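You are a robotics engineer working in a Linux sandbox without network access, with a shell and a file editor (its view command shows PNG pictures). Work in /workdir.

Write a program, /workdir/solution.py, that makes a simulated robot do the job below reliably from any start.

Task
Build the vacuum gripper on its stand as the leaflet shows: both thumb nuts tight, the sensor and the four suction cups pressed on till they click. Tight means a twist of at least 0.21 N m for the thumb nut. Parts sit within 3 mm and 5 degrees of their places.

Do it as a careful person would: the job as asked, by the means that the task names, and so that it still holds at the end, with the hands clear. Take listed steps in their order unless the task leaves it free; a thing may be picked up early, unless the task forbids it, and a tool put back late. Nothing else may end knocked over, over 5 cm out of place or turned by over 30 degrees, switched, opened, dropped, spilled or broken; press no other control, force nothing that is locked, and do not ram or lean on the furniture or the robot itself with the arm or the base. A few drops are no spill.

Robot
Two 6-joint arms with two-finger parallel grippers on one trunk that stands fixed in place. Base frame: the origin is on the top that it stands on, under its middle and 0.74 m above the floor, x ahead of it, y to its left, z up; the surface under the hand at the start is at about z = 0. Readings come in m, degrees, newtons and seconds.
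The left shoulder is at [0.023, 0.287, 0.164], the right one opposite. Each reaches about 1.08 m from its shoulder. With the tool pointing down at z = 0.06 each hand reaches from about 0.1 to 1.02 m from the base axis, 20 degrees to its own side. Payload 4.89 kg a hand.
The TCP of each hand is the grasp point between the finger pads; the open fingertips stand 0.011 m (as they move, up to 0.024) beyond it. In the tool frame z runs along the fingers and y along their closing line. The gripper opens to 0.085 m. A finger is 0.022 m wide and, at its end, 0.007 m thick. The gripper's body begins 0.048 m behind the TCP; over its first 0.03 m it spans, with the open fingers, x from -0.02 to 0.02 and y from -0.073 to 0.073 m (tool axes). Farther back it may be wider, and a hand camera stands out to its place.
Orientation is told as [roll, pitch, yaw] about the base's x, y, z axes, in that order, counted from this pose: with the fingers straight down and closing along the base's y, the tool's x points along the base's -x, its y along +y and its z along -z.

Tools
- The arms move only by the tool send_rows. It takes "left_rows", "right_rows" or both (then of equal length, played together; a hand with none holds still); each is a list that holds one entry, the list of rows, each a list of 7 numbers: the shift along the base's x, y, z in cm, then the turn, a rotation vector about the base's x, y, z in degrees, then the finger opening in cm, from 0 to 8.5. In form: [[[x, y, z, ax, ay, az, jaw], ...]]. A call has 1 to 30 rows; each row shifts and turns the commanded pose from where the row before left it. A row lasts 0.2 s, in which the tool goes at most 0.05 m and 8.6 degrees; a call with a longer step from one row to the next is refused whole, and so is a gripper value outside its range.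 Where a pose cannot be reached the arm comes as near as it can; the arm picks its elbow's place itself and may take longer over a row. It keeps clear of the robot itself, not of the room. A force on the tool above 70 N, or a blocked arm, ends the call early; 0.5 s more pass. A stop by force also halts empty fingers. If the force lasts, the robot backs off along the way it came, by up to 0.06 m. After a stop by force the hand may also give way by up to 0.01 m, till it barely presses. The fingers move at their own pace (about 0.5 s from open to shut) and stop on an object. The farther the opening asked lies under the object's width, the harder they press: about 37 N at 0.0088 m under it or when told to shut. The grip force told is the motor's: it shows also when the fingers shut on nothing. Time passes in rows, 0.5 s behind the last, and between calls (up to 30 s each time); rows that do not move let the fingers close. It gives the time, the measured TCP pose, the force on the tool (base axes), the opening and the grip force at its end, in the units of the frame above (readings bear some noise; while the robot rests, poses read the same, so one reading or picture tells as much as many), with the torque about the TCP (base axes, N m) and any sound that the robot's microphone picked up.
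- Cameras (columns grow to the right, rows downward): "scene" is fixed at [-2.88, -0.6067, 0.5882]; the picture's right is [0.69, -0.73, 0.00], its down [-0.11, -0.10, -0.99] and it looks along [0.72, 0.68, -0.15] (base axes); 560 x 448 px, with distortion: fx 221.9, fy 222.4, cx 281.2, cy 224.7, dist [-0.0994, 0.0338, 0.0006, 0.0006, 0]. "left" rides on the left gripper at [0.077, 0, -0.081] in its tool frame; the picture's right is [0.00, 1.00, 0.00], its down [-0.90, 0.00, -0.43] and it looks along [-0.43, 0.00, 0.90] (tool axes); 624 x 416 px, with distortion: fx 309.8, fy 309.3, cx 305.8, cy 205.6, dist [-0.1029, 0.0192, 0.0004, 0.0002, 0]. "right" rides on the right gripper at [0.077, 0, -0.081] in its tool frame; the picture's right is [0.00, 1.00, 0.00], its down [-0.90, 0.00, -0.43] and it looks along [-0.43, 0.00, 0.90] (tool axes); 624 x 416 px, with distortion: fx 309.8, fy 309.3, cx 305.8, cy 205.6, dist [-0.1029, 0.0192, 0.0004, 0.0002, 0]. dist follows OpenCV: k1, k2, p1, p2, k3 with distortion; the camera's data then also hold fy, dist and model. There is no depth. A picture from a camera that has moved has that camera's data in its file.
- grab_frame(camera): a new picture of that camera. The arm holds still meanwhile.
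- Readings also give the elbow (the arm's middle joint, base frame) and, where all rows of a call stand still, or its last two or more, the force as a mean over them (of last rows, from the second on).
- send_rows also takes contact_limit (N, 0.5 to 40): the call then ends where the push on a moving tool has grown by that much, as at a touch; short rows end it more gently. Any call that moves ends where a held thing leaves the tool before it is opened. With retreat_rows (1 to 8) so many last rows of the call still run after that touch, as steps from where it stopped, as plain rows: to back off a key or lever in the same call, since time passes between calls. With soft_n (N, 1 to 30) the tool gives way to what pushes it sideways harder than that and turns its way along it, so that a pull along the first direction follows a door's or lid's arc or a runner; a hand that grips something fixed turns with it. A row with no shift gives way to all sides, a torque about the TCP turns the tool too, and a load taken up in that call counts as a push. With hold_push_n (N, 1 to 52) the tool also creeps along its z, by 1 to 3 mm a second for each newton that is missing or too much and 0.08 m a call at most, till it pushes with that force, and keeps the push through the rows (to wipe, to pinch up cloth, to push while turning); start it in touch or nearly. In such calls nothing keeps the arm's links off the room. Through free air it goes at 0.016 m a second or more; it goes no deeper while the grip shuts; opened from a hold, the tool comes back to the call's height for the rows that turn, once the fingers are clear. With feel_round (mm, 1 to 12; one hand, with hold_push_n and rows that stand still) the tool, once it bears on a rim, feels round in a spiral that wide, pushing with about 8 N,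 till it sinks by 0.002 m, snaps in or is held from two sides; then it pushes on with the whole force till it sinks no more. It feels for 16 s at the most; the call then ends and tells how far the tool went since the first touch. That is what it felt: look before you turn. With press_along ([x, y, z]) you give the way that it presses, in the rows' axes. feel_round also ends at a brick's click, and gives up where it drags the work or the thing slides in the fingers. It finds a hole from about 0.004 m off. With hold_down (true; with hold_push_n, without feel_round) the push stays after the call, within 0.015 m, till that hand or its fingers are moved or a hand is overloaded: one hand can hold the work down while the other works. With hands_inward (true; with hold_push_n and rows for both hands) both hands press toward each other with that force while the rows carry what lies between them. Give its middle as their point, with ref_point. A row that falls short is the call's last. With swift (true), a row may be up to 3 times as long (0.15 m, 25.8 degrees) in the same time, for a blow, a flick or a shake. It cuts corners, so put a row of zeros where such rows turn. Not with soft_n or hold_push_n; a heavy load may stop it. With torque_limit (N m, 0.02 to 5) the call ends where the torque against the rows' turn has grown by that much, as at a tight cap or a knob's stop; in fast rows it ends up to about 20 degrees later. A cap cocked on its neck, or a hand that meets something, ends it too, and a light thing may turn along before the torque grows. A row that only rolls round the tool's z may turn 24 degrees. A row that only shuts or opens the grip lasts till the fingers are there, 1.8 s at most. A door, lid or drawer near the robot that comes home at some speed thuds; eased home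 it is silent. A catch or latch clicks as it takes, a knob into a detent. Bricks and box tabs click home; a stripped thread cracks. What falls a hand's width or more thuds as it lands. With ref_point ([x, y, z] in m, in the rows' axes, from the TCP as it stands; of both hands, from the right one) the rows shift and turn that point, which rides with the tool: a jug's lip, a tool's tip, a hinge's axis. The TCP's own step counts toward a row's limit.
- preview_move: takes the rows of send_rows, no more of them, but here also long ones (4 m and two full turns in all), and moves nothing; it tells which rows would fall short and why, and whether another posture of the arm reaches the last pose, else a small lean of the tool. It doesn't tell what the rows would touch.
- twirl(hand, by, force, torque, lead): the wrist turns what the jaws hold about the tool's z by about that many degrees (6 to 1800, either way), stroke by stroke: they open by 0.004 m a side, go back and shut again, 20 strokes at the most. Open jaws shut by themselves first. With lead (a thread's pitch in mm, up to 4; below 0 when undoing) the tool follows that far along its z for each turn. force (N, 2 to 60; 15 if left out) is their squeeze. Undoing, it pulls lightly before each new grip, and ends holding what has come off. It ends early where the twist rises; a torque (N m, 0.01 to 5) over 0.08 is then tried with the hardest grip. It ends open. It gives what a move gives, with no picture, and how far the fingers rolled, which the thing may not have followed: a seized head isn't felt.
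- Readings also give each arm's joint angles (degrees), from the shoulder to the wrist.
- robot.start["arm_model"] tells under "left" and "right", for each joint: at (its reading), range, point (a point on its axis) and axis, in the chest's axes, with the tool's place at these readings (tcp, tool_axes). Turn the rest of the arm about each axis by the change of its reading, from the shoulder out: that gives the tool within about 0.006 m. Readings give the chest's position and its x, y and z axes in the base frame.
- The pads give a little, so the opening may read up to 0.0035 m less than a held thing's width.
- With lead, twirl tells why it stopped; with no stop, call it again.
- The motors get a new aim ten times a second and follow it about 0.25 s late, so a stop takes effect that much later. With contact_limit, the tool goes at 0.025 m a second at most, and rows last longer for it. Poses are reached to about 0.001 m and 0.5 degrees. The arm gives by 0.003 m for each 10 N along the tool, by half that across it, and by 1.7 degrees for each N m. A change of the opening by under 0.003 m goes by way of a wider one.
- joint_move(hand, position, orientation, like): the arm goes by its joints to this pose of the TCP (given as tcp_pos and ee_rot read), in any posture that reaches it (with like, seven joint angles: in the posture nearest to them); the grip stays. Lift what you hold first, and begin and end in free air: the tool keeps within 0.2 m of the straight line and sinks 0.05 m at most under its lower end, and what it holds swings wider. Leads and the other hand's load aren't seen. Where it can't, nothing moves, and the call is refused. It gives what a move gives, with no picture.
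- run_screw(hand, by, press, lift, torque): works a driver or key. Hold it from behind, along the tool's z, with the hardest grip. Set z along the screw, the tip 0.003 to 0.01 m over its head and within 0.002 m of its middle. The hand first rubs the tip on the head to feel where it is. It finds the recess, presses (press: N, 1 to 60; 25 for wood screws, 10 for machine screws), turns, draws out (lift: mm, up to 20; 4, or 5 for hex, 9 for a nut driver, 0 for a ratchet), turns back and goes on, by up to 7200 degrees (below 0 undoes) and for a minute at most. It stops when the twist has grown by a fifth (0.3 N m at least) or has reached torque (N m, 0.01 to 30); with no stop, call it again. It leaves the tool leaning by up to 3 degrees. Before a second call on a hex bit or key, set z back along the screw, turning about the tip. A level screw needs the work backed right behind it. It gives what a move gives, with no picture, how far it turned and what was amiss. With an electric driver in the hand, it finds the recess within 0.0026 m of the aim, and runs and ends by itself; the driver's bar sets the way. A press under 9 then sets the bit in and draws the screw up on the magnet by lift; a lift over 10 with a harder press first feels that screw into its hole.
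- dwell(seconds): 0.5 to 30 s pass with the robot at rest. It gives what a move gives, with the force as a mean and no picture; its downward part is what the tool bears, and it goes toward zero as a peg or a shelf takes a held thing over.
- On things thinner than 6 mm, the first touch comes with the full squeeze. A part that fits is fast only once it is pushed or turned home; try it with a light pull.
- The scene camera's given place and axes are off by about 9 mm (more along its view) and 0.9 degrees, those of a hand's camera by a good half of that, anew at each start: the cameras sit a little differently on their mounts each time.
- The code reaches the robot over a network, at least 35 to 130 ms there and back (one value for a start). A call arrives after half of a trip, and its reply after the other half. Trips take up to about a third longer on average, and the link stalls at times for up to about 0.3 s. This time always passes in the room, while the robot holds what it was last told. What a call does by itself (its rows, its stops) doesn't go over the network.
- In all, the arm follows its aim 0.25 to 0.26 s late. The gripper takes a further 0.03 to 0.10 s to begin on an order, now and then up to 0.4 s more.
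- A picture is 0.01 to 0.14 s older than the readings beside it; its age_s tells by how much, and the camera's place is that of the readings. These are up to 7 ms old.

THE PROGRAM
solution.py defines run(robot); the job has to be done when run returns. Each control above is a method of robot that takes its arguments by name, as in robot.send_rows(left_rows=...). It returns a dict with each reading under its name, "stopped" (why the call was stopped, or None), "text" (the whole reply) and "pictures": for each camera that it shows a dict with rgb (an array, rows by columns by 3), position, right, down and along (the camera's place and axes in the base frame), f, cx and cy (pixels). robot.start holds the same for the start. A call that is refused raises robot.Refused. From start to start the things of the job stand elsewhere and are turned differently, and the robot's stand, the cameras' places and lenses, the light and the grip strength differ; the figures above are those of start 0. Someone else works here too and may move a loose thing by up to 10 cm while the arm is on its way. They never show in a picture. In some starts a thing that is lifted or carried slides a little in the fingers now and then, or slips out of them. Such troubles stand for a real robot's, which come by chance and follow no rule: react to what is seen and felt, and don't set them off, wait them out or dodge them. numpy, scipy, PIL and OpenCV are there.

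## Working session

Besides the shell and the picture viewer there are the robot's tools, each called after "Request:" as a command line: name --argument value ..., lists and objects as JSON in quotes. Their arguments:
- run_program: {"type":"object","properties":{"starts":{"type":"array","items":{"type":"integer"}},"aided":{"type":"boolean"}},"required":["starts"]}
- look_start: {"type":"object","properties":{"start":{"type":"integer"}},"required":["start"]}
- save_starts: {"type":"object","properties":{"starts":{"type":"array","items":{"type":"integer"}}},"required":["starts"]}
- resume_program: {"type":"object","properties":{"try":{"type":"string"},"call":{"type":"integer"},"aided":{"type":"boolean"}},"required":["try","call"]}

Start 0 reads:
time_s: 0.0
left_tcp_pos: [0.541, 0.149, 0.2767]
left_ee_rot: [0.0, 0.0, 0.0]
left_wrist_force: [0.3, -0.2, 0.4]
left_moment: [-0.02, 0.0, 0.01]
left_gripper_width: 0.0852
left_finger_force: 0.0
left_joint angles: [15.4, 6.7, 0.0, 93.3, 99.9, 90.0, 15.4]
left_elbow: [0.107, 0.3995, 0.5876]
right_tcp_pos: [0.6086, -0.2559, 0.2661]
right_ee_rot: [0.0, 0.0, 0.0]
right_wrist_force: [0.1, -0.6, -0.1]
right_moment: [0.0, -0.03, 0.0]
right_gripper_width: 0.0854
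right_finger_force: 0.1
right_joint angles: [3.1, 9.7, 0.0, 91.3, 101.0, 90.0, 3.1]
right_elbow: [0.132, -0.4074, 0.5809]
chest position: [0.0, -0.0001, 0.1641]
chest axes: [[1.0, 0.0, 0.0], [0.0, 1.0, 0.0], [0.0, 0.0, 1.0]]
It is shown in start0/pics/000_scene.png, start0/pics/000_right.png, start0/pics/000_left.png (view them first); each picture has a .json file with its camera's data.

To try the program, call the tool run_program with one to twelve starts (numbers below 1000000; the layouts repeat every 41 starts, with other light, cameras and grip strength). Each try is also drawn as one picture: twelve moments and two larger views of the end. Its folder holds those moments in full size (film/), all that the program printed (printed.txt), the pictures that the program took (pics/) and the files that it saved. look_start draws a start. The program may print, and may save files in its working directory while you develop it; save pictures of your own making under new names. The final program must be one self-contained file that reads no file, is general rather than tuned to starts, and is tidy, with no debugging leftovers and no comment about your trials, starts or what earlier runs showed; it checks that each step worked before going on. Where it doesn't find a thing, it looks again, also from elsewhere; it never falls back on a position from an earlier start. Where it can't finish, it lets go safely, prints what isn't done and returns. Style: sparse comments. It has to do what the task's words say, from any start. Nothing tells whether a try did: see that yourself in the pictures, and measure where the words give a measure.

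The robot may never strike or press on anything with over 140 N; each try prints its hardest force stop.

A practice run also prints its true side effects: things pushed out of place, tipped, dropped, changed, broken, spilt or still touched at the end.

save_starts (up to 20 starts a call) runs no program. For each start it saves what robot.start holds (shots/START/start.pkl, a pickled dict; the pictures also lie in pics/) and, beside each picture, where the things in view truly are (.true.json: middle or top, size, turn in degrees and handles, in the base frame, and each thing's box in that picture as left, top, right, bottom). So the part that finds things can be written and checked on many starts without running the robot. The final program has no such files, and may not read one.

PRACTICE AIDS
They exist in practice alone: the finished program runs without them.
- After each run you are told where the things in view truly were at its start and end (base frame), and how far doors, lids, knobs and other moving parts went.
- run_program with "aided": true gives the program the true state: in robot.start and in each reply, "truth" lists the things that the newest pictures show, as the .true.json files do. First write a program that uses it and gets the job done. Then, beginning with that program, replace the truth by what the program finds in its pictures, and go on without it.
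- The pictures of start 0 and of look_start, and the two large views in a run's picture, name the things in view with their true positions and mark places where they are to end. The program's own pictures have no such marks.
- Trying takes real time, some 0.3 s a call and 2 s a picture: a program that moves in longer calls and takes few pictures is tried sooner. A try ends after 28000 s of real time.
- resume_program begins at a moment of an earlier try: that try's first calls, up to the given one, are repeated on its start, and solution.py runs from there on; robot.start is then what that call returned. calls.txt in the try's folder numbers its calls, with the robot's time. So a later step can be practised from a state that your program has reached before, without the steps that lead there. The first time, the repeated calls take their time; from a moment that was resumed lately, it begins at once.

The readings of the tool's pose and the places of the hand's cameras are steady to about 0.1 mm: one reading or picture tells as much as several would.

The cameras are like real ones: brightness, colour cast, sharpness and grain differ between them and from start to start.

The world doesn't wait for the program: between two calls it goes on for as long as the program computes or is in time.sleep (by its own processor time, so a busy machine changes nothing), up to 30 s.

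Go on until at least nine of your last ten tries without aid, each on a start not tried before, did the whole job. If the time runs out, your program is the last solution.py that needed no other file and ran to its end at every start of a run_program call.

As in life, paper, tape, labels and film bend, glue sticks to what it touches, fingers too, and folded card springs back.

```bash
cd /workdir; ls -laR . | head -50; cat start0/pics/*.json; nproc; free -g; python3 -c "import cv2, scipy, numpy; print(cv2.__version__, scipy.__version__, numpy.__version__)"; pip list 2>/dev/null
```

```text
.:
total 16
drwxr-xr-x  4 agent agent 4096 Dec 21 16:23 .
drwxr-xr-x 22 root  root  4096 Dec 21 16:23 ..
drwxr-xr-x  2 agent agent 4096 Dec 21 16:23 pics
drwxr-xr-x  3 agent agent 4096 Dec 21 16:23 start0

./pics:
total 8
drwxr-xr-x 2 agent agent 4096 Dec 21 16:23 .
drwxr-xr-x 4 agent agent 4096 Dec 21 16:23 ..

./start0:
total 12
drwxr-xr-x 3 agent agent 4096 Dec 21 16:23 .
drwxr-xr-x 4 agent agent 4096 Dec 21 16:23 ..
drwxr-xr-x 2 agent agent 4096 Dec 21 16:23 pics

./start0/pics:
total 932
drwxr-xr-x 2 agent agent   4096 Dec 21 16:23 .
drwxr-xr-x 3 agent agent   4096 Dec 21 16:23 ..
-rw-r--r-- 1 agent agent    272 Jan  1  1970 000_left.json
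-rw-r--r-- 1 agent agent 332319 Jan  1  1970 000_left.png
-rw-r--r-- 1 agent agent    272 Jan  1  1970 000_right.json
-rw-r--r-- 1 agent agent 286344 Jan  1  1970 000_right.png
-rw-r--r-- 1 agent agent    275 Jan  1  1970 000_scene.json
-rw-r--r-- 1 agent agent 309060 Jan  1  1970 000_scene.png
{"position": [0.4639, 0.1489, 0.3574], "right": [0.0001, 1.0, -0.0002], "down": [0.9021, -0.0, 0.4313], "along": [0.4313, -0.0002, -0.9021], "f": 309.8, "cx": 305.8, "cy": 205.6, "fy": 309.3, "dist": [-0.1029, 0.0192, 0.0004, 0.0002, 0], "model": "radial", "age_s": 0.027}{"position": [0.5315, -0.2558, 0.3474], "right": [0.0004, 1.0, 0.0001], "down": [0.9023, -0.0004, 0.4311], "along": [0.4311, -0.0, -0.9023], "f": 309.8, "cx": 305.8, "cy": 205.6, "fy": 309.3, "dist": [-0.1029, 0.0192, 0.0004, 0.0002, 0], "model": "radial", "age_s": 0.043}{"position": [-2.88, -0.6067, 0.5882], "right": [0.6877, -0.726, 0.0], "down": [-0.1106, -0.1048, -0.9883], "along": [0.7175, 0.6796, -0.1524], "f": 221.9, "cx": 281.2, "cy": 224.7, "fy": 222.4, "dist": [-0.0994, 0.0338, 0.0006, 0.0006, 0], "model": "radial", "age_s": 0.042}2
               total        used        free      shared  buff/cache   available
Mem:               3           0           3           0           0           3
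Swap:              0           0           0
4.12.0 1.16.1 2.3.5
```

View /workdir/start0/pics/000_scene.png

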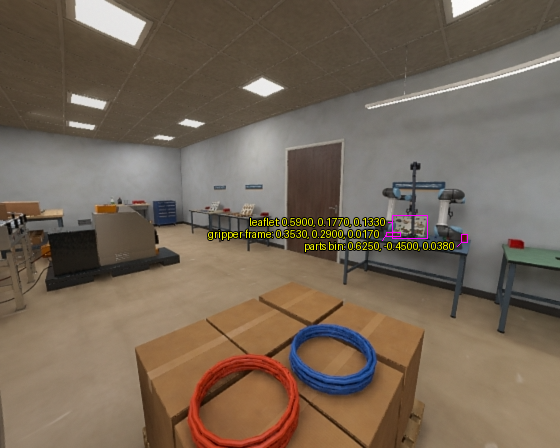

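View /workdir/start0/pics/000_right.png

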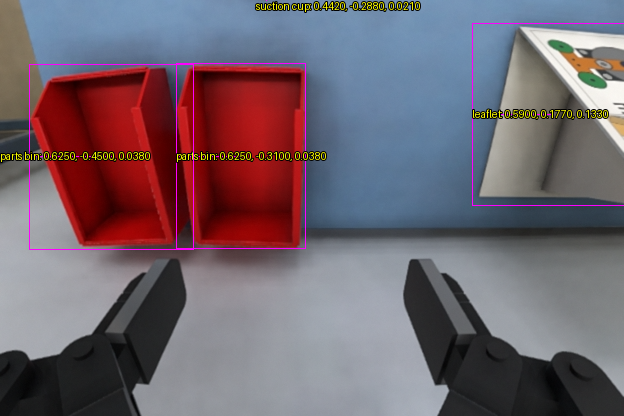

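View /workdir/start0/pics/000_left.png

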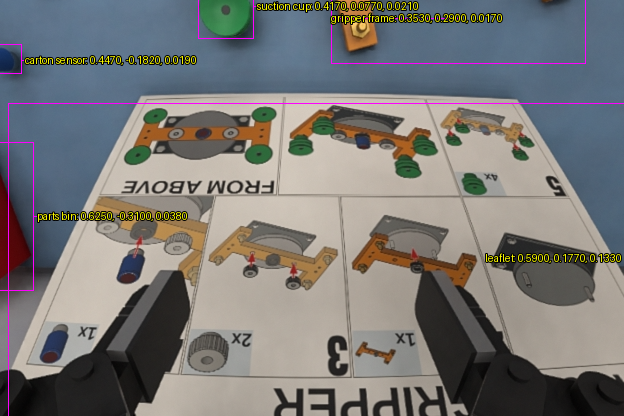

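Request:
save_starts --starts '[0,1,2,3,4,5,6,7,8,9,10,11,12,13,14,15,16,17,18,19]'

```text
shots/0: start.pkl, pics/000_scene.true.json, pics/000_right.true.json, pics/000_left.true.json
shots/1: start.pkl, pics/000_scene.true.json, pics/000_right.true.json, pics/000_left.true.json
shots/2: start.pkl, pics/000_scene.true.json, pics/000_right.true.json, pics/000_left.true.json
shots/3: start.pkl, pics/000_scene.true.json, pics/000_right.true.json, pics/000_left.true.json
shots/4: start.pkl, pics/000_scene.true.json, pics/000_right.true.json, pics/000_left.true.json
shots/5: start.pkl, pics/000_scene.true.json, pics/000_right.true.json, pics/000_left.true.json
shots/6: start.pkl, pics/000_scene.true.json, pics/000_right.true.json, pics/000_left.true.json
shots/7: start.pkl, pics/000_scene.true.json, pics/000_right.true.json, pics/000_left.true.json
shots/8: start.pkl, pics/000_scene.true.json, pics/000_right.true.json, pics/000_left.true.json
shots/9: start.pkl, pics/000_scene.true.json, pics/000_right.true.json, pics/000_left.true.json
shots/10: start.pkl, pics/000_scene.true.json, pics/000_right.true.json, pics/000_left.true.json
shots/11: start.pkl, pics/000_scene.true.json, pics/000_right.true.json, pics/000_left.true.json
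shots/12: start.pkl, pics/000_scene.true.json, pics/000_right.true.json, pics/000_left.true.json
shots/13: start.pkl, pics/000_scene.true.json, pics/000_right.true.json, pics/000_left.true.json
shots/14: start.pkl, pics/000_scene.true.json, pics/000_right.true.json, pics/000_left.true.json
shots/15: start.pkl, pics/000_scene.true.json, pics/000_right.true.json, pics/000_left.true.json
shots/16: start.pkl, pics/000_scene.true.json, pics/000_right.true.json, pics/000_left.true.json
shots/17: start.pkl, pics/000_scene.true.json, pics/000_right.true.json, pics/000_left.true.json
shots/18: start.pkl, pics/000_scene.true.json, pics/000_right.true.json, pics/000_left.true.json
shots/19: start.pkl, pics/000_scene.true.json, pics/000_right.true.json, pics/000_left.true.json
```

Request:
look_start --start 1

```text
time_s: 0.0
left_tcp_pos: [0.556, 0.0733, 0.3336]
left_ee_rot: [0.0, 0.0, 0.0]
left_wrist_force: [0.3, -0.6, 0.4]
left_moment: [0.02, -0.02, 0.0]
left_gripper_width: 0.0851
left_finger_force: 0.1
left_joint angles: [22.2, 13.4, 0.0, 76.9, 90.3, 90.0, 22.2]
left_elbow: [0.1491, 0.3745, 0.5765]
right_tcp_pos: [0.4452, -0.4148, 0.2996]
right_ee_rot: [0.0, 0.0, 0.0]
right_wrist_force: [0.0, 0.4, -0.3]
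right_moment: [0.03, -0.01, 0.02]
right_gripper_width: 0.085
right_finger_force: 0.1
right_joint angles: [-19.6, -17.9, 0.0, 111.8, 93.9, 90.0, -19.7]
right_elbow: [-0.06, -0.3705, 0.5689]
chest position: [0.0, -0.0001, 0.164]
chest axes: [[1.0, 0.0004, 0.0], [-0.0004, 1.0, 0.0], [0.0, 0.0, 1.0]]
pictures: runs/002_start1/pics/000_scene.png, runs/002_start1/pics/000_right.png, runs/002_start1/pics/000_left.png
```

```bash
cd /workdir; for f in shots/0/pics/*.true.json; do echo $f; cat $f; echo; done; python3 -c "
import pickle
d=pickle.load(open('shots/0/start.pkl','rb'))
for k,v in d.items():
    if k=='pictures':
        for c,p in v.items(): print(c,{a:(b if a!='rgb' else b.shape) for a,b in p.items()})
    else: print(k,repr(v))
"
```

```text
shots/0/pics/000_left.true.json
{"time_s": 0.0, "things": [{"name": "gripper frame", "centre": [0.353, 0.29, 0.017], "size": [0.24, 0.14, 0.034], "yaw": 106.0, "tilt": 0, "foot_top_z": [0.0, 0.034], "box": [331, -23, 585, 63]}, {"name": "carton sensor", "centre": [0.447, -0.182, 0.019], "size": [0.025, 0.025, 0.038], "yaw": 107.0, "tilt": 0, "foot_top_z": [0.0, 0.038], "box": [-17, 44, 21, 73]}, {"name": "suction cup", "centre": [0.442, -0.288, 0.021], "size": [0.046, 0.046, 0.042], "yaw": -164.0, "tilt": 0, "foot_top_z": [0.0, 0.042]}, {"name": "suction cup", "centre": [0.417, 0.077, 0.021], "size": [0.046, 0.046, 0.042], "yaw": -119.0, "tilt": 0, "foot_top_z": [0.0, 0.042], "box": [198, -20, 253, 38]}, {"name": "leaflet", "centre": [0.59, 0.177, 0.133], "size": [0.42, 0.193, 0.265], "yaw": -90.0, "tilt": 0, "foot_top_z": [0.0, 0.265], "box": [8, 103, 631, 419]}, {"name": "parts bin", "centre": [0.625, -0.31, 0.038], "size": [0.112, 0.17, 0.075], "yaw": -92.0, "tilt": 0, "foot_top_z": [0.0, 0.075], "box": [-20, 142, 33, 290]},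 {"name": "parts bin", "centre": [0.625, -0.45, 0.038], "size": [0.112, 0.17, 0.075], "yaw": -87.0, "tilt": 0, "foot_top_z": [0.0, 0.075]}]}
shots/0/pics/000_right.true.json
{"time_s": 0.0, "things": [{"name": "gripper frame", "centre": [0.353, 0.29, 0.017], "size": [0.24, 0.14, 0.034], "yaw": 106.0, "tilt": 0, "foot_top_z": [0.0, 0.034]}, {"name": "carton sensor", "centre": [0.447, -0.182, 0.019], "size": [0.025, 0.025, 0.038], "yaw": 107.0, "tilt": 0, "foot_top_z": [0.0, 0.038]}, {"name": "suction cup", "centre": [0.442, -0.288, 0.021], "size": [0.046, 0.046, 0.042], "yaw": -164.0, "tilt": 0, "foot_top_z": [0.0, 0.042], "box": [256, -23, 277, -19]}, {"name": "suction cup", "centre": [0.417, 0.077, 0.021], "size": [0.046, 0.046, 0.042], "yaw": -119.0, "tilt": 0, "foot_top_z": [0.0, 0.042]}, {"name": "leaflet", "centre": [0.59, 0.177, 0.133], "size": [0.42, 0.193, 0.265], "yaw": -90.0, "tilt": 0, "foot_top_z": [0.0, 0.265], "box": [472, 23, 634, 205]}, {"name": "parts bin", "centre": [0.625, -0.31, 0.038], "size": [0.112, 0.17, 0.075], "yaw": -92.0, "tilt": 0, "foot_top_z": [0.0, 0.075], "box": [176, 63, 305, 248]}, {"name": "parts bin", "centre": [0.625, -0.45, 0.038], "size": [0.112, 0.17, 0.075], "yaw": -87.0, "tilt": 0, "foot_top_z": [0.0, 0.075], "box": [29, 64, 193, 249]}]}
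shots/0/pics/000_scene.true.json
{"time_s": 0.0, "things": [{"name": "gripper frame", "centre": [0.353, 0.29, 0.017], "size": [0.24, 0.14, 0.034], "yaw": 106.0, "tilt": 0, "foot_top_z": [0.0, 0.034], "box": [386, 232, 400, 236]}, {"name": "carton sensor", "centre": [0.447, -0.182, 0.019], "size": [0.025, 0.025, 0.038], "yaw": 107.0, "tilt": 0, "foot_top_z": [0.0, 0.038]}, {"name": "suction cup", "centre": [0.442, -0.288, 0.021], "size": [0.046, 0.046, 0.042], "yaw": -164.0, "tilt": 0, "foot_top_z": [0.0, 0.042]}, {"name": "suction cup", "centre": [0.417, 0.077, 0.021], "size": [0.046, 0.046, 0.042], "yaw": -119.0, "tilt": 0, "foot_top_z": [0.0, 0.042]}, {"name": "leaflet", "centre": [0.59, 0.177, 0.133], "size": [0.42, 0.193, 0.265], "yaw": -90.0, "tilt": 0, "foot_top_z": [0.0, 0.265], "box": [392, 215, 427, 238]}, {"name": "parts bin", "centre": [0.625, -0.31, 0.038], "size": [0.112, 0.17, 0.075], "yaw": -92.0, "tilt": 0, "foot_top_z": [0.0, 0.075]}, {"name": "parts bin", "centre": [0.625, -0.45, 0.038], "size": [0.112, 0.17, 0.075], "yaw": -87.0, "tilt": 0, "foot_top_z": [0.0, 0.075], "box": [461, 234, 467, 242]}]}
stopped None
text 'time_s: 0.0\nleft_tcp_pos: [0.541, 0.149, 0.2767]\nleft_ee_rot: [0.0, 0.0, 0.0]\nleft_wrist_force: [0.3, -0.2, 0.4]\nleft_moment: [-0.02, 0.0, 0.01]\nleft_gripper_width: 0.0852\nleft_finger_force: 0.0\nleft_joint angles: [15.4, 6.7, 0.0, 93.3, 99.9, 90.0, 15.4]\nleft_elbow: [0.107, 0.3995, 0.5876]\nright_tcp_pos: [0.6086, -0.2559, 0.2661]\nright_ee_rot: [0.0, 0.0, 0.0]\nright_wrist_force: [0.1, -0.6, -0.1]\nright_moment: [0.0, -0.03, 0.0]\nright_gripper_width: 0.0854\nright_finger_force: 0.1\nright_joint angles: [3.1, 9.7, 0.0, 91.3, 101.0, 90.0, 3.1]\nright_elbow: [0.132, -0.4074, 0.5809]\nchest position: [0.0, -0.0001, 0.1641]\nchest axes: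 [[1.0, 0.0, 0.0], [0.0, 1.0, 0.0], [0.0, 0.0, 1.0]]'
time_s 0.0
left_tcp_pos [0.541, 0.149, 0.2767]
left_ee_rot [0.0, 0.0, 0.0]
left_wrist_force [0.3, -0.2, 0.4]
left_moment [-0.02, 0.0, 0.01]
left_gripper_width 0.0852
left_finger_force 0.0
left_joint angles [15.4, 6.7, 0.0, 93.3, 99.9, 90.0, 15.4]
left_elbow [0.107, 0.3995, 0.5876]
right_tcp_pos [0.6086, -0.2559, 0.2661]
right_ee_rot [0.0, 0.0, 0.0]
right_wrist_force [0.1, -0.6, -0.1]
right_moment [0.0, -0.03, 0.0]
right_gripper_width 0.0854
right_finger_force 0.1
right_joint angles [3.1, 9.7, 0.0, 91.3, 101.0, 90.0, 3.1]
right_elbow [0.132, -0.4074, 0.5809]
chest position [0.0, -0.0001, 0.1641]
chest axes [[1.0, 0.0, 0.0], [0.0, 1.0, 0.0], [0.0, 0.0, 1.0]]
scene {'position': array([-2.88  , -0.6067,  0.5882]), 'right': array([ 0.6877, -0.726 ,  0.    ]), 'down': array([-0.1106, -0.1048, -0.9883]), 'along': array([ 0.7175,  0.6796, -0.1524]), 'f': 221.9, 'cx': 281.2, 'cy': 224.7, 'fy': 222.4, 'dist': array([-0.0994,  0.0338,  0.0006,  0.0006,  0.    ]), 'model': 'radial', 'age_s': 0.042, 'rgb': (448, 560, 3)}
right {'position': array([ 0.5315, -0.2558,  0.3474]), 'right': array([4.e-04, 1.e+00, 1.e-04]), 'down': array([ 9.023e-01, -4.000e-04,  4.311e-01]), 'along': array([ 0.4311, -0.    , -0.9023]), 'f': 309.8, 'cx': 305.8, 'cy': 205.6, 'fy': 309.3, 'dist': array([-0.1029,  0.0192,  0.0004,  0.0002,  0.    ]), 'model': 'radial', 'age_s': 0.043, 'rgb': (416, 624, 3)}
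left {'position': array([0.4639, 0.1489, 0.3574]), 'right': array([ 1.e-04,  1.e+00, -2.e-04]), 'down': array([ 0.9021, -0.    ,  0.4313]), 'along': array([ 4.313e-01, -2.000e-04, -9.021e-01]), 'f': 309.8, 'cx': 305.8, 'cy': 205.6, 'fy': 309.3, 'dist': array([-0.1029,  0.0192,  0.0004,  0.0002,  0.    ]), 'model': 'radial', 'age_s': 0.027, 'rgb': (416, 624, 3)}
arm_model {'left': {'at': [15.35, 6.66, 0.0, 93.26, 99.95, 89.98, 15.37], 'range': [[-170.0, 170.0], [-95.0, 112.0], [0.0, 0.0], [2.0, 164.0], [-66.0, 273.0], [-170.0, 170.0], [-175.0, 175.0]], 'point': [[0.06, 0.42, 0.0], [0.0235, 0.2869, 0.0], [0.0235, 0.2869, 0.0], [0.1057, 0.4002, 0.4222], [0.4781, 0.2979, 0.3546], [0.4444, 0.1755, 0.3546], [0.5409, 0.149, 0.2547]], 'axis': [[0.0, 0.0, -1.0], [0.2648, 0.9643, 0.0], [0.0, 0.0, 0.0], [0.2648, 0.9643, 0.0], [-0.2648, -0.9643, 0.0], [0.9643, -0.2648, 0.0005], [-0.0004, 0.0004, 1.0]], 'slides': [False, False, False, False, False, False, False], 'tcp': [0.541, 0.1489, 0.1126], 'tool_axes': [[-1.0, -0.0002, -0.0004], [-0.0002, 1.0, -0.0004], [0.0004, -0.0004, -1.0]]}, 'right': {'at': [3.08, 9.73, 0.0, 91.25, 100.98, 90.0, 3.08], 'range': [[-170.0, 170.0], [-95.0, 112.0], [0.0, 0.0], [2.0, 164.0], [-66.0, 273.0], [-170.0, 170.0], [-175.0, 175.0]], 'point': [[0.06, -0.42, 0.0], [0.0526, -0.2822, 0.0], [0.0526, -0.2822, 0.0], [0.1313, -0.4091, 0.4189], [0.5156, -0.3884, 0.3442], [0.5088, -0.2616, 0.3442], [0.6086, -0.2562, 0.2442]], 'axis': [[0.0, 0.0, 1.0], [-0.0538, 0.9986, 0.0], [0.0, 0.0, 0.0], [-0.0538, 0.9986, 0.0], [0.0538, -0.9986, 0.0], [-0.9986, -0.0538, 0.0], [0.0, 0.0, -1.0]], 'slides': [False, False, False, False, False, False, False], 'tcp': [0.6086, -0.2562, 0.1022], 'tool_axes': [[-1.0, 0.0, 0.0], [0.0, 1.0, 0.0], [0.0, 0.0, -1.0]]}}
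```

View /workdir/runs/002_start1/pics/000_left.png

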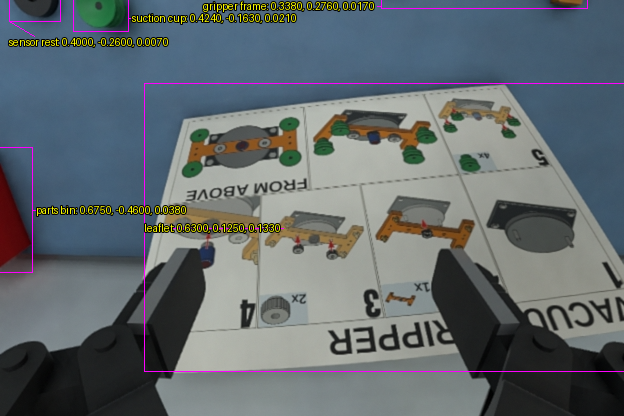

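View /workdir/runs/002_start1/pics/000_right.png

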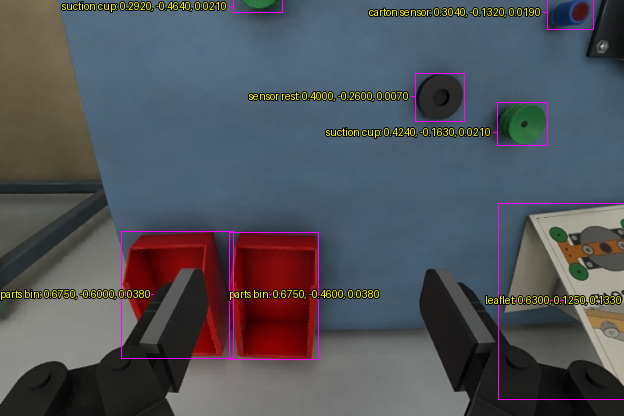

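```bash
cd /workdir; python3 - <<'E'
import json,glob
for s in range(20):
    t=json.load(open(f'shots/{s}/pics/000_left.true.json'))['things']
    print(s)
    for x in t: print('   ',x['name'],x['centre'],x['size'],x['yaw'],x['tilt'],{k:v for k,v in x.items() if k not in('name','centre','size','yaw','tilt','box','foot_top_z')})
E
mkdir -p dev; cat > solution.py <<'E'
import numpy as np, pickle
from scipy.spatial.transform import Rotation as Rot
R0=np.diag([-1.,1,-1])
class A:
    def __init__(s,robot):
        s.r=robot; s.last=robot.start; s.n=0
    def pose(s,h):
        return np.array(s.last[h+'_tcp_pos']), Rot.from_euler('xyz',s.last[h+'_ee_rot'],degrees=True)
    def go(s,h,p,rpy,jaw=8.5):
        p0,r0=s.pose(h); r1=Rot.from_euler('xyz',rpy,degrees=True)
        d=np.array(p)-p0; rv=(r1*r0.inv()).as_rotvec(degrees=True)
        n=int(max(np.linalg.norm(d)/0.04,np.linalg.norm(rv)/8,1))+1
        row=[*(d/n*100),*(rv/n),jaw]
        s.last=s.r.send_rows(**{h+'_rows':[[[float(v) for v in row]]*n]})
        print(h,p,rpy,s.last['stopped'],s.last[h+'_tcp_pos'],s.last[h+'_ee_rot'],list(s.last['pictures']))
    def shot(s,h):
        r=s.r.grab_frame(camera=h); s.n+=1
        pickle.dump(r,open(f'shot{s.n}.pkl','wb'))
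        return r
def run(robot):
    a=A(robot)
    a.go('left',[0.40,0.177,0.32],[0,0,0]); print(a.last['text']); r=a.shot('left'); print(r['text']); print(r.keys())
    a.go('left',[0.42,0.177,0.22],[0,-30,0]); a.shot('left')
    a.go('left',[0.46,0.277,0.20],[0,-35,0]); a.shot('left')
    a.go('left',[0.46,0.077,0.20],[0,-35,0]); a.shot('left')
    a.go('left',[0.30,0.15,0.30],[0,0,0]); a.shot('left')
    a.go('left',[0.25,0.15,0.30],[0,25,0]); a.shot('left')
    a.go('left',[0.25,0.29,0.12],[0,15,0]); a.shot('left')
    a.go('left',[0.30,0.3,0.30],[0,0,0])
    a.go('right',[0.25,-0.25,0.30],[0,25,0]); a.shot('right')
    a.go('right',[0.27,0,0.12],[0,15,0]); a.shot('right')
E
```

```text
0
    gripper frame [0.353, 0.29, 0.017] [0.24, 0.14, 0.034] 106.0 0 {}
    carton sensor [0.447, -0.182, 0.019] [0.025, 0.025, 0.038] 107.0 0 {}
    suction cup [0.442, -0.288, 0.021] [0.046, 0.046, 0.042] -164.0 0 {}
    suction cup [0.417, 0.077, 0.021] [0.046, 0.046, 0.042] -119.0 0 {}
    leaflet [0.59, 0.177, 0.133] [0.42, 0.193, 0.265] -90.0 0 {}
    parts bin [0.625, -0.31, 0.038] [0.112, 0.17, 0.075] -92.0 0 {}
    parts bin [0.625, -0.45, 0.038] [0.112, 0.17, 0.075] -87.0 0 {}
1
    gripper frame [0.338, 0.276, 0.017] [0.24, 0.14, 0.034] 87.0 0 {}
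    carton sensor [0.304, -0.132, 0.019] [0.025, 0.025, 0.038] 99.0 0 {}
    suction cup [0.055, -0.219, 0.021] [0.046, 0.046, 0.042] 132.0 0 {}
    suction cup [0.292, -0.464, 0.021] [0.046, 0.046, 0.042] -139.0 0 {}
    suction cup [0.181, -0.047, 0.021] [0.046, 0.046, 0.042] -113.0 0 {}
    suction cup [0.424, -0.163, 0.021] [0.046, 0.046, 0.042] -82.0 0 {}
    leaflet [0.63, 0.125, 0.133] [0.42, 0.193, 0.265] -83.0 0 {}
    sensor rest [0.4, -0.26, 0.007] [0.052, 0.052, 0.013] -90.0 0 {}
    parts bin [0.675, -0.46, 0.038] [0.112, 0.17, 0.075] -92.0 0 {}
    parts bin [0.675, -0.6, 0.038] [0.112, 0.17, 0.075] -87.0 0 {}
2
    gripper frame [0.287, 0.45, 0.017] [0.24, 0.14, 0.034] 51.0 0 {}
    thumb nut [0.38, -0.253, 0.01] [0.03, 0.03, 0.019] -38.0 0 {}
    carton sensor [0.455, -0.044, 0.019] [0.025, 0.025, 0.038] -1.0 0 {}
    suction cup [0.276, -0.079, 0.021] [0.046, 0.046, 0.042] -109.0 0 {}
    suction cup [0.481, -0.104, 0.021] [0.046, 0.046, 0.042] -68.0 0 {}
    suction cup [0.441, 0.105, 0.021] [0.046, 0.046, 0.042] -23.0 0 {}
    suction cup [0.173, -0.285, 0.021] [0.046, 0.046, 0.042] -48.0 0 {}
    leaflet [0.591, 0.17, 0.133] [0.42, 0.193, 0.265] -89.0 0 {}
    sensor rest [0.4, -0.16, 0.007] [0.052, 0.052, 0.013] -90.0 0 {}
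    parts bin [0.675, -0.36, 0.038] [0.112, 0.17, 0.075] -92.0 0 {}
3
    gripper frame [0.279, 0.289, 0.017] [0.24, 0.14, 0.034] 8.0 0 {}
    carton sensor [0.353, -0.144, 0.019] [0.025, 0.025, 0.038] 149.0 0 {}
    suction cup [0.347, -0.41, 0.021] [0.046, 0.046, 0.042] 138.0 0 {}
    leaflet [0.553, 0.113, 0.133] [0.42, 0.193, 0.265] -90.0 0 {}
    parts bin [0.625, -0.46, 0.038] [0.112, 0.17, 0.075] -92.0 0 {}
    parts bin [0.625, -0.6, 0.038] [0.112, 0.17, 0.075] -87.0 0 {}
    sensor rest [0.35, -0.26, 0.007] [0.052, 0.052, 0.013] -90.0 0 {}
4
    gripper frame [0.282, 0.282, 0.017] [0.24, 0.14, 0.034] 12.0 0 {}
    thumb nut [0.447, -0.334, 0.01] [0.03, 0.03, 0.019] -51.0 0 {}
    thumb nut [0.238, -0.359, 0.01] [0.03, 0.03, 0.019] -173.0 0 {}
    carton sensor [0.222, -0.461, 0.019] [0.025, 0.025, 0.038] 113.0 0 {}
    suction cup [0.351, -0.11, 0.021] [0.046, 0.046, 0.042] -124.0 0 {}
    suction cup [0.168, -0.296, 0.021] [0.046, 0.046, 0.042] 156.0 0 {}
    suction cup [0.374, 0.128, 0.021] [0.046, 0.046, 0.042] 143.0 0 {}
    suction cup [0.426, -0.004, 0.021] [0.046, 0.046, 0.042] 160.0 0 {}
    leaflet [0.61, -0.071, 0.133] [0.42, 0.193, 0.265] -81.0 0 {}
    sensor rest [0.4, -0.26, 0.007] [0.052, 0.052, 0.013] -90.0 0 {}
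    parts bin [0.675, -0.46, 0.038] [0.112, 0.17, 0.075] -92.0 0 {}
5
    gripper frame [0.275, 0.302, 0.017] [0.24, 0.14, 0.034] -12.0 0 {}
    thumb nut [0.36, -0.115, 0.01] [0.03, 0.03, 0.019] 109.0 0 {}
    carton sensor [0.363, -0.423, 0.019] [0.025, 0.025, 0.038] 78.0 0 {}
    suction cup [0.242, -0.194, 0.021] [0.046, 0.046, 0.042] 134.0 0 {}
    suction cup [0.251, -0.331, 0.021] [0.046, 0.046, 0.042] -94.0 0 {}
    suction cup [0.411, 0.116, 0.021] [0.046, 0.046, 0.042] -163.0 0 {}
    leaflet [0.644, 0.001, 0.133] [0.42, 0.193, 0.265] -86.0 0 {}
    sensor rest [0.4, -0.21, 0.007] [0.052, 0.052, 0.013] -90.0 0 {}
    parts bin [0.675, -0.41, 0.038] [0.112, 0.17, 0.075] -92.0 0 {}
6
    gripper frame [0.241, 0.237, 0.017] [0.24, 0.14, 0.034] -15.0 0 {}
    suction cup [0.478, -0.144, 0.021] [0.046, 0.046, 0.042] -58.0 0 {}
    suction cup [0.4, -0.137, 0.021] [0.046, 0.046, 0.042] -4.0 0 {}
    leaflet [0.662, 0.131, 0.133] [0.42, 0.193, 0.265] -90.0 0 {}
    parts bin [0.675, -0.46, 0.038] [0.112, 0.17, 0.075] -92.0 0 {}
    parts bin [0.675, -0.6, 0.038] [0.112, 0.17, 0.075] -87.0 0 {}
    sensor rest [0.4, -0.26, 0.007] [0.052, 0.052, 0.013] -90.0 0 {}
7
    gripper frame [0.272, 0.155, 0.017] [0.24, 0.14, 0.034] 120.0 0 {}
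    suction cup [0.36, -0.595, 0.021] [0.046, 0.046, 0.042] 95.0 0 {}
    suction cup [0.477, -0.253, 0.021] [0.046, 0.046, 0.042] -73.0 0 {}
    leaflet [0.538, 0.02, 0.133] [0.42, 0.193, 0.265] -86.0 0 {}
    parts bin [0.675, -0.56, 0.038] [0.112, 0.17, 0.075] -92.0 0 {}
    parts bin [0.675, -0.7, 0.038] [0.112, 0.17, 0.075] -87.0 0 {}
    sensor rest [0.4, -0.36, 0.007] [0.052, 0.052, 0.013] -90.0 0 {}
8
    gripper frame [0.226, 0.186, 0.017] [0.24, 0.14, 0.034] -28.0 0 {}
    thumb nut [0.235, -0.211, 0.01] [0.03, 0.03, 0.019] -100.0 0 {}
    thumb nut [0.437, -0.104, 0.01] [0.03, 0.03, 0.019] 177.0 0 {}
    carton sensor [0.306, -0.296, 0.019] [0.025, 0.025, 0.038] -109.0 0 {}
    suction cup [0.147, -0.127, 0.021] [0.046, 0.046, 0.042] 20.0 0 {}
    suction cup [0.416, -0.202, 0.021] [0.046, 0.046, 0.042] 127.0 0 {}
    suction cup [0.309, -0.439, 0.021] [0.046, 0.046, 0.042] 132.0 0 {}
    sensor rest [0.4, -0.36, 0.007] [0.052, 0.052, 0.013] -90.0 0 {}
    parts bin [0.675, -0.56, 0.038] [0.112, 0.17, 0.075] -92.0 0 {}
    leaflet [0.666, -0.056, 0.133] [0.42, 0.193, 0.265] -92.0 0 {}
    parts bin [0.675, -0.7, 0.038] [0.112, 0.17, 0.075] -87.0 0 {}
9
    gripper frame [0.394, 0.414, 0.017] [0.24, 0.14, 0.034] -18.0 0 {}
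    thumb nut [0.344, -0.261, 0.01] [0.03, 0.03, 0.019] 173.0 0 {}
    thumb nut [0.209, -0.298, 0.01] [0.03, 0.03, 0.019] -99.0 0 {}
    carton sensor [0.465, -0.047, 0.019] [0.025, 0.025, 0.038] 163.0 0 {}
    suction cup [0.454, 0.203, 0.021] [0.046, 0.046, 0.042] 155.0 0 {}
    suction cup [0.207, -0.16, 0.021] [0.046, 0.046, 0.042] -121.0 0 {}
    suction cup [0.481, 0.1, 0.021] [0.046, 0.046, 0.042] -138.0 0 {}
    suction cup [0.345, -0.018, 0.021] [0.046, 0.046, 0.042] 116.0 0 {}
    sensor rest [0.4, -0.11, 0.007] [0.052, 0.052, 0.013] -90.0 0 {}
    leaflet [0.656, 0.153, 0.133] [0.42, 0.193, 0.265] -88.0 0 {}
10
    gripper frame [0.267, 0.095, 0.017] [0.24, 0.14, 0.034] -144.0 0 {}
    thumb nut [0.31, -0.474, 0.01] [0.03, 0.03, 0.019] 125.0 0 {}
    carton sensor [0.39, -0.297, 0.019] [0.025, 0.025, 0.038] 89.0 0 {}
    suction cup [0.246, -0.698, 0.021] [0.046, 0.046, 0.042] -96.0 0 {}
    suction cup [0.358, -0.378, 0.021] [0.046, 0.046, 0.042] -143.0 0 {}
    suction cup [0.503, -0.528, 0.021] [0.046, 0.046, 0.042] -43.0 0 {}
    suction cup [0.389, -0.092, 0.021] [0.046, 0.046, 0.042] 26.0 0 {}
    sensor rest [0.4, -0.46, 0.007] [0.052, 0.052, 0.013] -90.0 0 {}
    leaflet [0.613, -0.229, 0.133] [0.42, 0.193, 0.265] -88.0 0 {}
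    parts bin [0.675, -0.66, 0.038] [0.112, 0.17, 0.075] -92.0 0 {}
11
    gripper frame [0.369, 0.339, 0.017] [0.24, 0.14, 0.034] -130.0 0 {}
    suction cup [0.42, 0.073, 0.021] [0.046, 0.046, 0.042] 70.0 0 {}
    parts bin [0.675, -0.36, 0.038] [0.112, 0.17, 0.075] -92.0 0 {}
    leaflet [0.639, 0.046, 0.133] [0.42, 0.193, 0.265] -93.0 0 {}
    sensor rest [0.4, -0.16, 0.007] [0.052, 0.052, 0.013] -90.0 0 {}
    parts bin [0.675, -0.5, 0.038] [0.112, 0.17, 0.075] -87.0 0 {}
12
    gripper frame [0.123, 0.212, 0.017] [0.24, 0.14, 0.034] -179.0 0 {}
    suction cup [0.305, -0.191, 0.021] [0.046, 0.046, 0.042] -91.0 0 {}
    suction cup [0.401, -0.227, 0.021] [0.046, 0.046, 0.042] -106.0 0 {}
    parts bin [0.525, -0.6, 0.038] [0.112, 0.17, 0.075] -87.0 0 {}
    leaflet [0.415, 0.116, 0.133] [0.42, 0.193, 0.265] -90.0 0 {}
    parts bin [0.525, -0.46, 0.038] [0.112, 0.17, 0.075] -92.0 0 {}
    sensor rest [0.25, -0.26, 0.007] [0.052, 0.052, 0.013] -90.0 0 {}
13
    gripper frame [0.338, 0.562, 0.017] [0.24, 0.14, 0.034] 127.0 0 {}
    thumb nut [0.131, -0.039, 0.01] [0.03, 0.03, 0.019] -136.0 0 {}
    thumb nut [0.08, -0.097, 0.01] [0.03, 0.03, 0.019] 180.0 0 {}
    carton sensor [0.192, 0.244, 0.019] [0.025, 0.025, 0.038] 64.0 0 {}
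    suction cup [0.086, -0.243, 0.021] [0.046, 0.046, 0.042] -101.0 0 {}
    suction cup [0.073, 0.164, 0.021] [0.046, 0.046, 0.042] -54.0 0 {}
    suction cup [0.343, -0.167, 0.021] [0.046, 0.046, 0.042] 72.0 0 {}
    suction cup [0.177, -0.164, 0.021] [0.046, 0.046, 0.042] 114.0 0 {}
    sensor rest [0.4, -0.06, 0.007] [0.052, 0.052, 0.013] -90.0 0 {}
    leaflet [0.612, 0.276, 0.133] [0.42, 0.193, 0.265] -80.0 0 {}
    parts bin [0.675, -0.26, 0.038] [0.112, 0.17, 0.075] -92.0 0 {}
    parts bin [0.675, -0.4, 0.038] [0.112, 0.17, 0.075] -87.0 0 {}
14
    gripper frame [0.36, 0.205, 0.017] [0.24, 0.14, 0.034] -22.0 0 {}
    thumb nut [0.421, 0.006, 0.01] [0.03, 0.03, 0.019] -23.0 0 {}
    carton sensor [0.333, -0.163, 0.019] [0.025, 0.025, 0.038] -142.0 0 {}
    suction cup [0.312, -0.41, 0.021] [0.046, 0.046, 0.042] 162.0 0 {}
    suction cup [0.459, -0.093, 0.021] [0.046, 0.046, 0.042] 142.0 0 {}
    leaflet [0.642, 0.099, 0.133] [0.42, 0.193, 0.265] -98.0 0 {}
    parts bin [0.675, -0.41, 0.038] [0.112, 0.17, 0.075] -92.0 0 {}
    parts bin [0.675, -0.55, 0.038] [0.112, 0.17, 0.075] -87.0 0 {}
    sensor rest [0.4, -0.21, 0.007] [0.052, 0.052, 0.013] -90.0 0 {}
15
    gripper frame [0.332, 0.356, 0.017] [0.24, 0.14, 0.034] -139.0 0 {}
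    thumb nut [0.322, -0.067, 0.01] [0.03, 0.03, 0.019] -91.0 0 {}
    thumb nut [0.292, -0.213, 0.01] [0.03, 0.03, 0.019] -157.0 0 {}
    carton sensor [0.393, 0.085, 0.019] [0.025, 0.025, 0.038] -92.0 0 {}
    suction cup [0.224, -0.322, 0.021] [0.046, 0.046, 0.042] 50.0 0 {}
    suction cup [0.418, -0.295, 0.021] [0.046, 0.046, 0.042] -135.0 0 {}
    suction cup [0.399, -0.056, 0.021] [0.046, 0.046, 0.042] -87.0 0 {}
    suction cup [0.247, -0.053, 0.021] [0.046, 0.046, 0.042] -136.0 0 {}
    sensor rest [0.4, -0.16, 0.007] [0.052, 0.052, 0.013] -90.0 0 {}
    leaflet [0.621, 0.044, 0.133] [0.42, 0.193, 0.265] -80.0 0 {}
    parts bin [0.675, -0.36, 0.038] [0.112, 0.17, 0.075] -92.0 0 {}
    parts bin [0.675, -0.5, 0.038] [0.112, 0.17, 0.075] -87.0 0 {}
16
    gripper frame [0.136, 0.174, 0.017] [0.24, 0.14, 0.034] 2.0 0 {}
    thumb nut [0.429, -0.197, 0.01] [0.03, 0.03, 0.019] -52.0 0 {}
    carton sensor [0.488, -0.286, 0.019] [0.025, 0.025, 0.038] 126.0 0 {}
    suction cup [0.388, -0.468, 0.021] [0.046, 0.046, 0.042] -180.0 0 {}
    leaflet [0.608, 0.006, 0.133] [0.42, 0.193, 0.265] -100.0 0 {}
    sensor rest [0.4, -0.36, 0.007] [0.052, 0.052, 0.013] -90.0 0 {}
    parts bin [0.675, -0.56, 0.038] [0.112, 0.17, 0.075] -92.0 0 {}
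    parts bin [0.675, -0.7, 0.038] [0.112, 0.17, 0.075] -87.0 0 {}
17
    gripper frame [0.319, 0.525, 0.017] [0.24, 0.14, 0.034] 60.0 0 {}
    suction cup [0.364, -0.352, 0.021] [0.046, 0.046, 0.042] 83.0 0 {}
    leaflet [0.524, -0.009, 0.133] [0.42, 0.193, 0.265] -95.0 0 {}
    parts bin [0.625, -0.36, 0.038] [0.112, 0.17, 0.075] -92.0 0 {}
18
    gripper frame [0.403, 0.427, 0.017] [0.24, 0.14, 0.034] 163.0 0 {}
    suction cup [0.389, -0.308, 0.021] [0.046, 0.046, 0.042] -37.0 0 {}
    suction cup [0.344, -0.046, 0.021] [0.046, 0.046, 0.042] 30.0 0 {}
    leaflet [0.558, 0.079, 0.133] [0.42, 0.193, 0.265] -87.0 0 {}
    sensor rest [0.4, -0.16, 0.007] [0.052, 0.052, 0.013] -90.0 0 {}
    parts bin [0.675, -0.36, 0.038] [0.112, 0.17, 0.075] -92.0 0 {}
19
    gripper frame [0.405, 0.376, 0.017] [0.24, 0.14, 0.034] 98.0 0 {}
    thumb nut [0.233, -0.137, 0.01] [0.03, 0.03, 0.019] -166.0 0 {}
    thumb nut [0.371, -0.015, 0.01] [0.03, 0.03, 0.019] -62.0 0 {}
    carton sensor [0.342, -0.088, 0.019] [0.025, 0.025, 0.038] 120.0 0 {}
    suction cup [0.386, -0.183, 0.021] [0.046, 0.046, 0.042] 23.0 0 {}
    suction cup [0.215, -0.276, 0.021] [0.046, 0.046, 0.042] 159.0 0 {}
    suction cup [0.409, 0.125, 0.021] [0.046, 0.046, 0.042] 135.0 0 {}
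    leaflet [0.646, 0.213, 0.133] [0.42, 0.193, 0.265] -87.0 0 {}
    sensor rest [0.4, -0.11, 0.007] [0.052, 0.052, 0.013] -90.0 0 {}
    parts bin [0.675, -0.31, 0.038] [0.112, 0.17, 0.075] -92.0 0 {}
```

Request:
run_program --starts '[0]' --aided true

```text
start 0: the program ran to its end; ended at 18 s after 19 calls; force stops 0; side effects: none; picture: runs/003_start0/film.png
truly, at the start (base frame, m): gripper frame middle [0.353, 0.29, 0.017], turned 106.0 degrees; carton sensor middle [0.447, -0.182, 0.019], turned 107.0 degrees; suction cup middle [0.442, -0.288, 0.021], turned -164.0 degrees; suction cup middle [0.417, 0.077, 0.021], turned -119.0 degrees; leaflet middle [0.59, 0.177, 0.133], turned -90.0 degrees; parts bin middle [0.625, -0.31, 0.038], turned -92.0 degrees; parts bin middle [0.625, -0.45, 0.038], turned -87.0 degrees
truly, at the end (base frame, m): gripper frame middle [0.353, 0.29, 0.017], turned 106.0 degrees; suction cup middle [0.339, 0.027, 0.021], turned -96.0 degrees; suction cup middle [0.417, 0.077, 0.021], turned -119.0 degrees; suction cup middle [0.19, 0.014, 0.021], turned -29.0 degrees; sensor rest middle [0.35, -0.11, 0.007], turned -90.0 degrees; leaflet middle [0.59, 0.177, 0.133], turned -90.0 degrees
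left [0.4, 0.177, 0.32] [0, 0, 0] None [0.4004, 0.1783, 0.3181] [-0.1, -0.3, 0.0] []
time_s: 1.4
left_tcp_pos: [0.4004, 0.1783, 0.3181]
left_ee_rot: [-0.1, -0.3, 0.0]
left_wrist_force: [-0.1, 0.0, -0.3]
left_moment: [0.05, 0.01, 0.0]
left_gripper_width: 0.0852
left_finger_force: 0.0
left_joint angles: [16.6, -13.3, 0.0, 105.9, 92.9, 90.0, 16.6]
left_elbow: [-0.0334, 0.44, 0.5797]
right_tcp_pos: [0.6086, -0.2559, 0.266]
right_ee_rot: [0.0, 0.0, 0.0]
right_wrist_force: [0.5, -0.1, 0.4]
right_moment: [0.01, 0.04, -0.01]
right_gripper_width: 0.0854
right_finger_force: 0.0
right_joint angles: [3.1, 9.7, 0.0, 91.2, 101.0, 90.0, 3.1]
right_elbow: [0.132, -0.4074, 0.5809]
left joints allow a turn about the tool's z of: [190.0, -150.0]
chest position: [0.0, -0.0001, 0.1641]
chest axes: [[1.0, 0.0, 0.0], [0.0, 1.0, 0.0], [0.0, 0.0, 1.0]]
taken
dict_keys(['stopped', 'text', 'taken', 'truth', 'pictures'])
left [0.42, 0.177, 0.22] [0, -30, 0] None [0.4206, 0.1751, 0.22] [0.3, -29.4, 0.0] []
left [0.46, 0.277, 0.2] [0, -35, 0] None [0.4595, 0.2788, 0.2012] [-0.1, -35.3, -0.2] []
left [0.46, 0.077, 0.2] [0, -35, 0] None [0.46, 0.0756, 0.199] [0.0, -34.9, 0.1] []
left [0.3, 0.15, 0.3] [0, 0, 0] None [0.2981, 0.1497, 0.301] [-0.3, -0.7, 0.1] []
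left [0.25, 0.15, 0.3] [0, 25, 0] None [0.2516, 0.1504, 0.3004] [0.1, 25.7, 0.1] []
left [0.25, 0.29, 0.12] [0, 15, 0] None [0.2497, 0.2919, 0.1187] [-0.1, 15.5, -0.1] []
left [0.3, 0.3, 0.3] [0, 0, 0] None [0.3005, 0.2978, 0.3028] [0.4, -0.5, 0.0] []
right [0.25, -0.25, 0.3] [0, 25, 0] None [0.2485, -0.2518, 0.2992] [0.1, 24.8, -0.1] []
right [0.27, 0, 0.12] [0, 15, 0] None [0.2704, 0.0018, 0.1193] [-0.3, 15.4, 0.3] []
```

```bash
cd /workdir; ls -R runs/003_start0; cat runs/003_start0/calls.txt
```

```text
runs/003_start0:
calls.txt
film
film.png
pics
printed.txt
shot1.pkl
shot2.pkl
shot3.pkl
shot4.pkl
shot5.pkl
shot6.pkl
shot7.pkl
shot8.pkl
shot9.pkl
solution.py

runs/003_start0/film:
00_0s.png
01_0s.png
02_6s.png
03_6s.png
04_6s.png
05_11s.png
06_11s.png
07_18s.png
08_18s.png
09_18s.png
10_18s.png
11_18s.png

runs/003_start0/pics:
000_left.json
000_left.png
000_right.json
000_right.png
000_scene.json
000_scene.png
002_left.json
002_left.png
004_left.json
004_left.png
006_left.json
006_left.png
009_left.json
009_left.png
011_left.json
011_left.png
013_left.json
013_left.png
016_left.json
016_left.png
019_right.json
019_right.png
022_right.json
022_right.png
1 1.4 s send_rows
2 1.5 s grab_frame
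3 2.9 s send_rows
4 3.0 s grab_frame
5 4.2 s send_rows
6 4.3 s grab_frame
7 6.2 s send_rows
8 6.3 s grab_frame
9 8.1 s send_rows
10 8.2 s grab_frame
11 9.6 s send_rows
12 9.6 s grab_frame
13 11.4 s send_rows
14 11.5 s grab_frame
15 13.1 s send_rows
16 15.7 s send_rows
17 15.7 s grab_frame
18 18.1 s send_rows
19 18.1 s grab_frame
```

View /workdir/runs/003_start0/film.png

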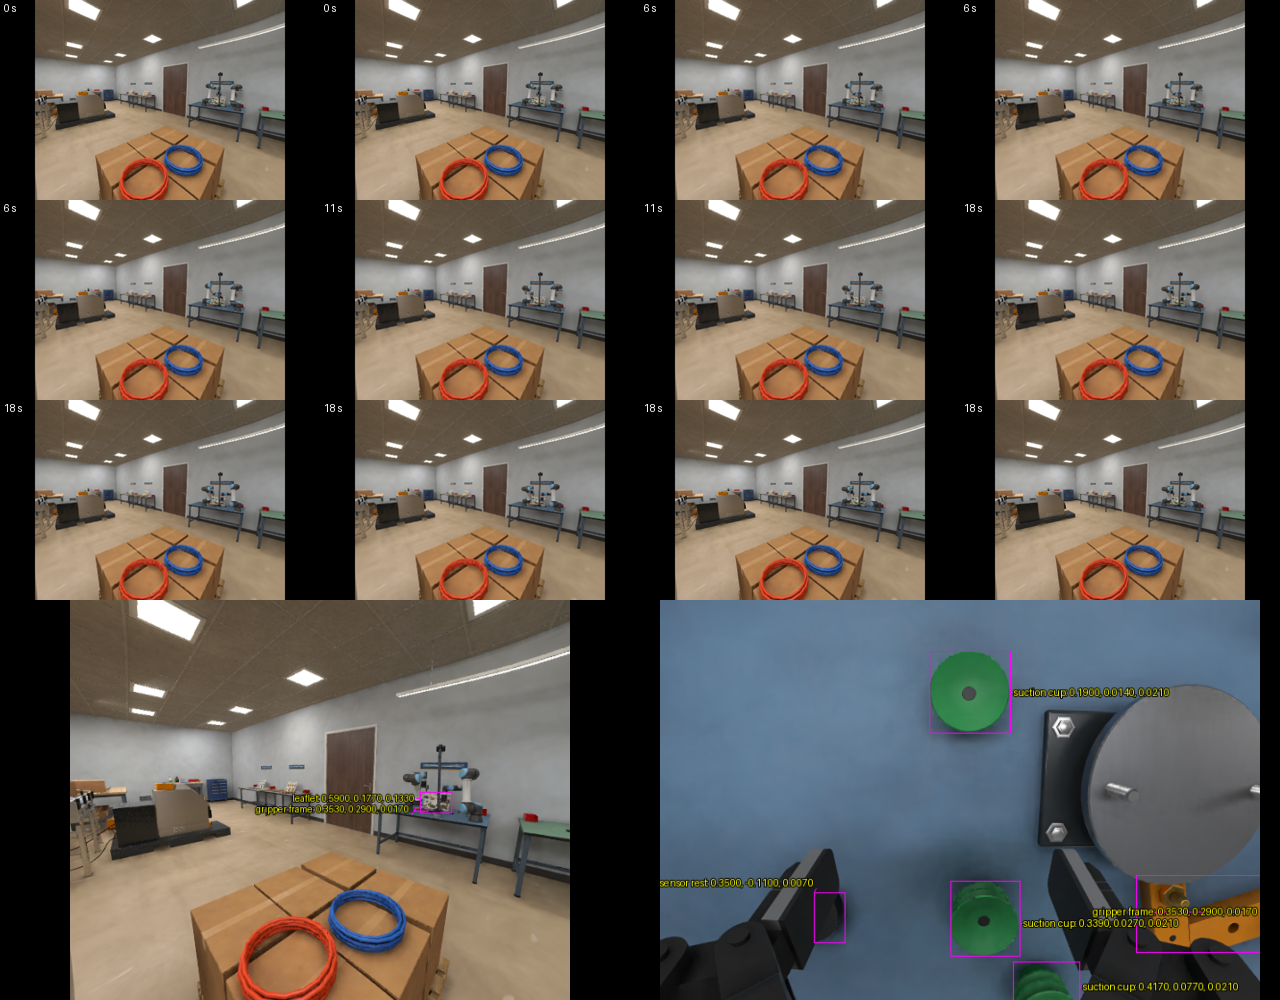

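```bash
cd /workdir; cat > dev/mont.py <<'E'
import sys,cv2,numpy as np
# mont.py out cols scale rot files...
out,cols,sc,rot=sys.argv[1],int(sys.argv[2]),float(sys.argv[3]),int(sys.argv[4])
ims=[cv2.imread(f) for f in sys.argv[5:]]
ims=[cv2.resize(i[::-1,::-1] if rot else i,None,fx=sc,fy=sc,interpolation=cv2.INTER_CUBIC if sc>1 else cv2.INTER_AREA) for i in ims]
h=max(i.shape[0] for i in ims);w=max(i.shape[1] for i in ims)
rows=(len(ims)+cols-1)//cols
M=np.zeros((rows*h,cols*w,3),np.uint8)
for k,i in enumerate(ims):
    i=i.copy(); cv2.putText(i,'/'.join(sys.argv[5+k].split('/')[-3:]).replace('/pics','')[-34:],(3,12),0,0.4,(0,255,255),1)
    M[k//cols*h:k//cols*h+i.shape[0],k%cols*w:k%cols*w+i.shape[1]]=i
cv2.imwrite(out,M)
E
P=runs/003_start0/pics; python3 dev/mont.py pics/a.png 1 2 1 $P/006_left.png $P/009_left.png;  python3 dev/mont.py pics/b.png 2 1.2 1 $P/011_left.png $P/013_left.png $P/016_left.png $P/019_right.png; python3 dev/mont.py pics/c.png 1 2 1 $P/004_left.png
```

```text
(no output)
```

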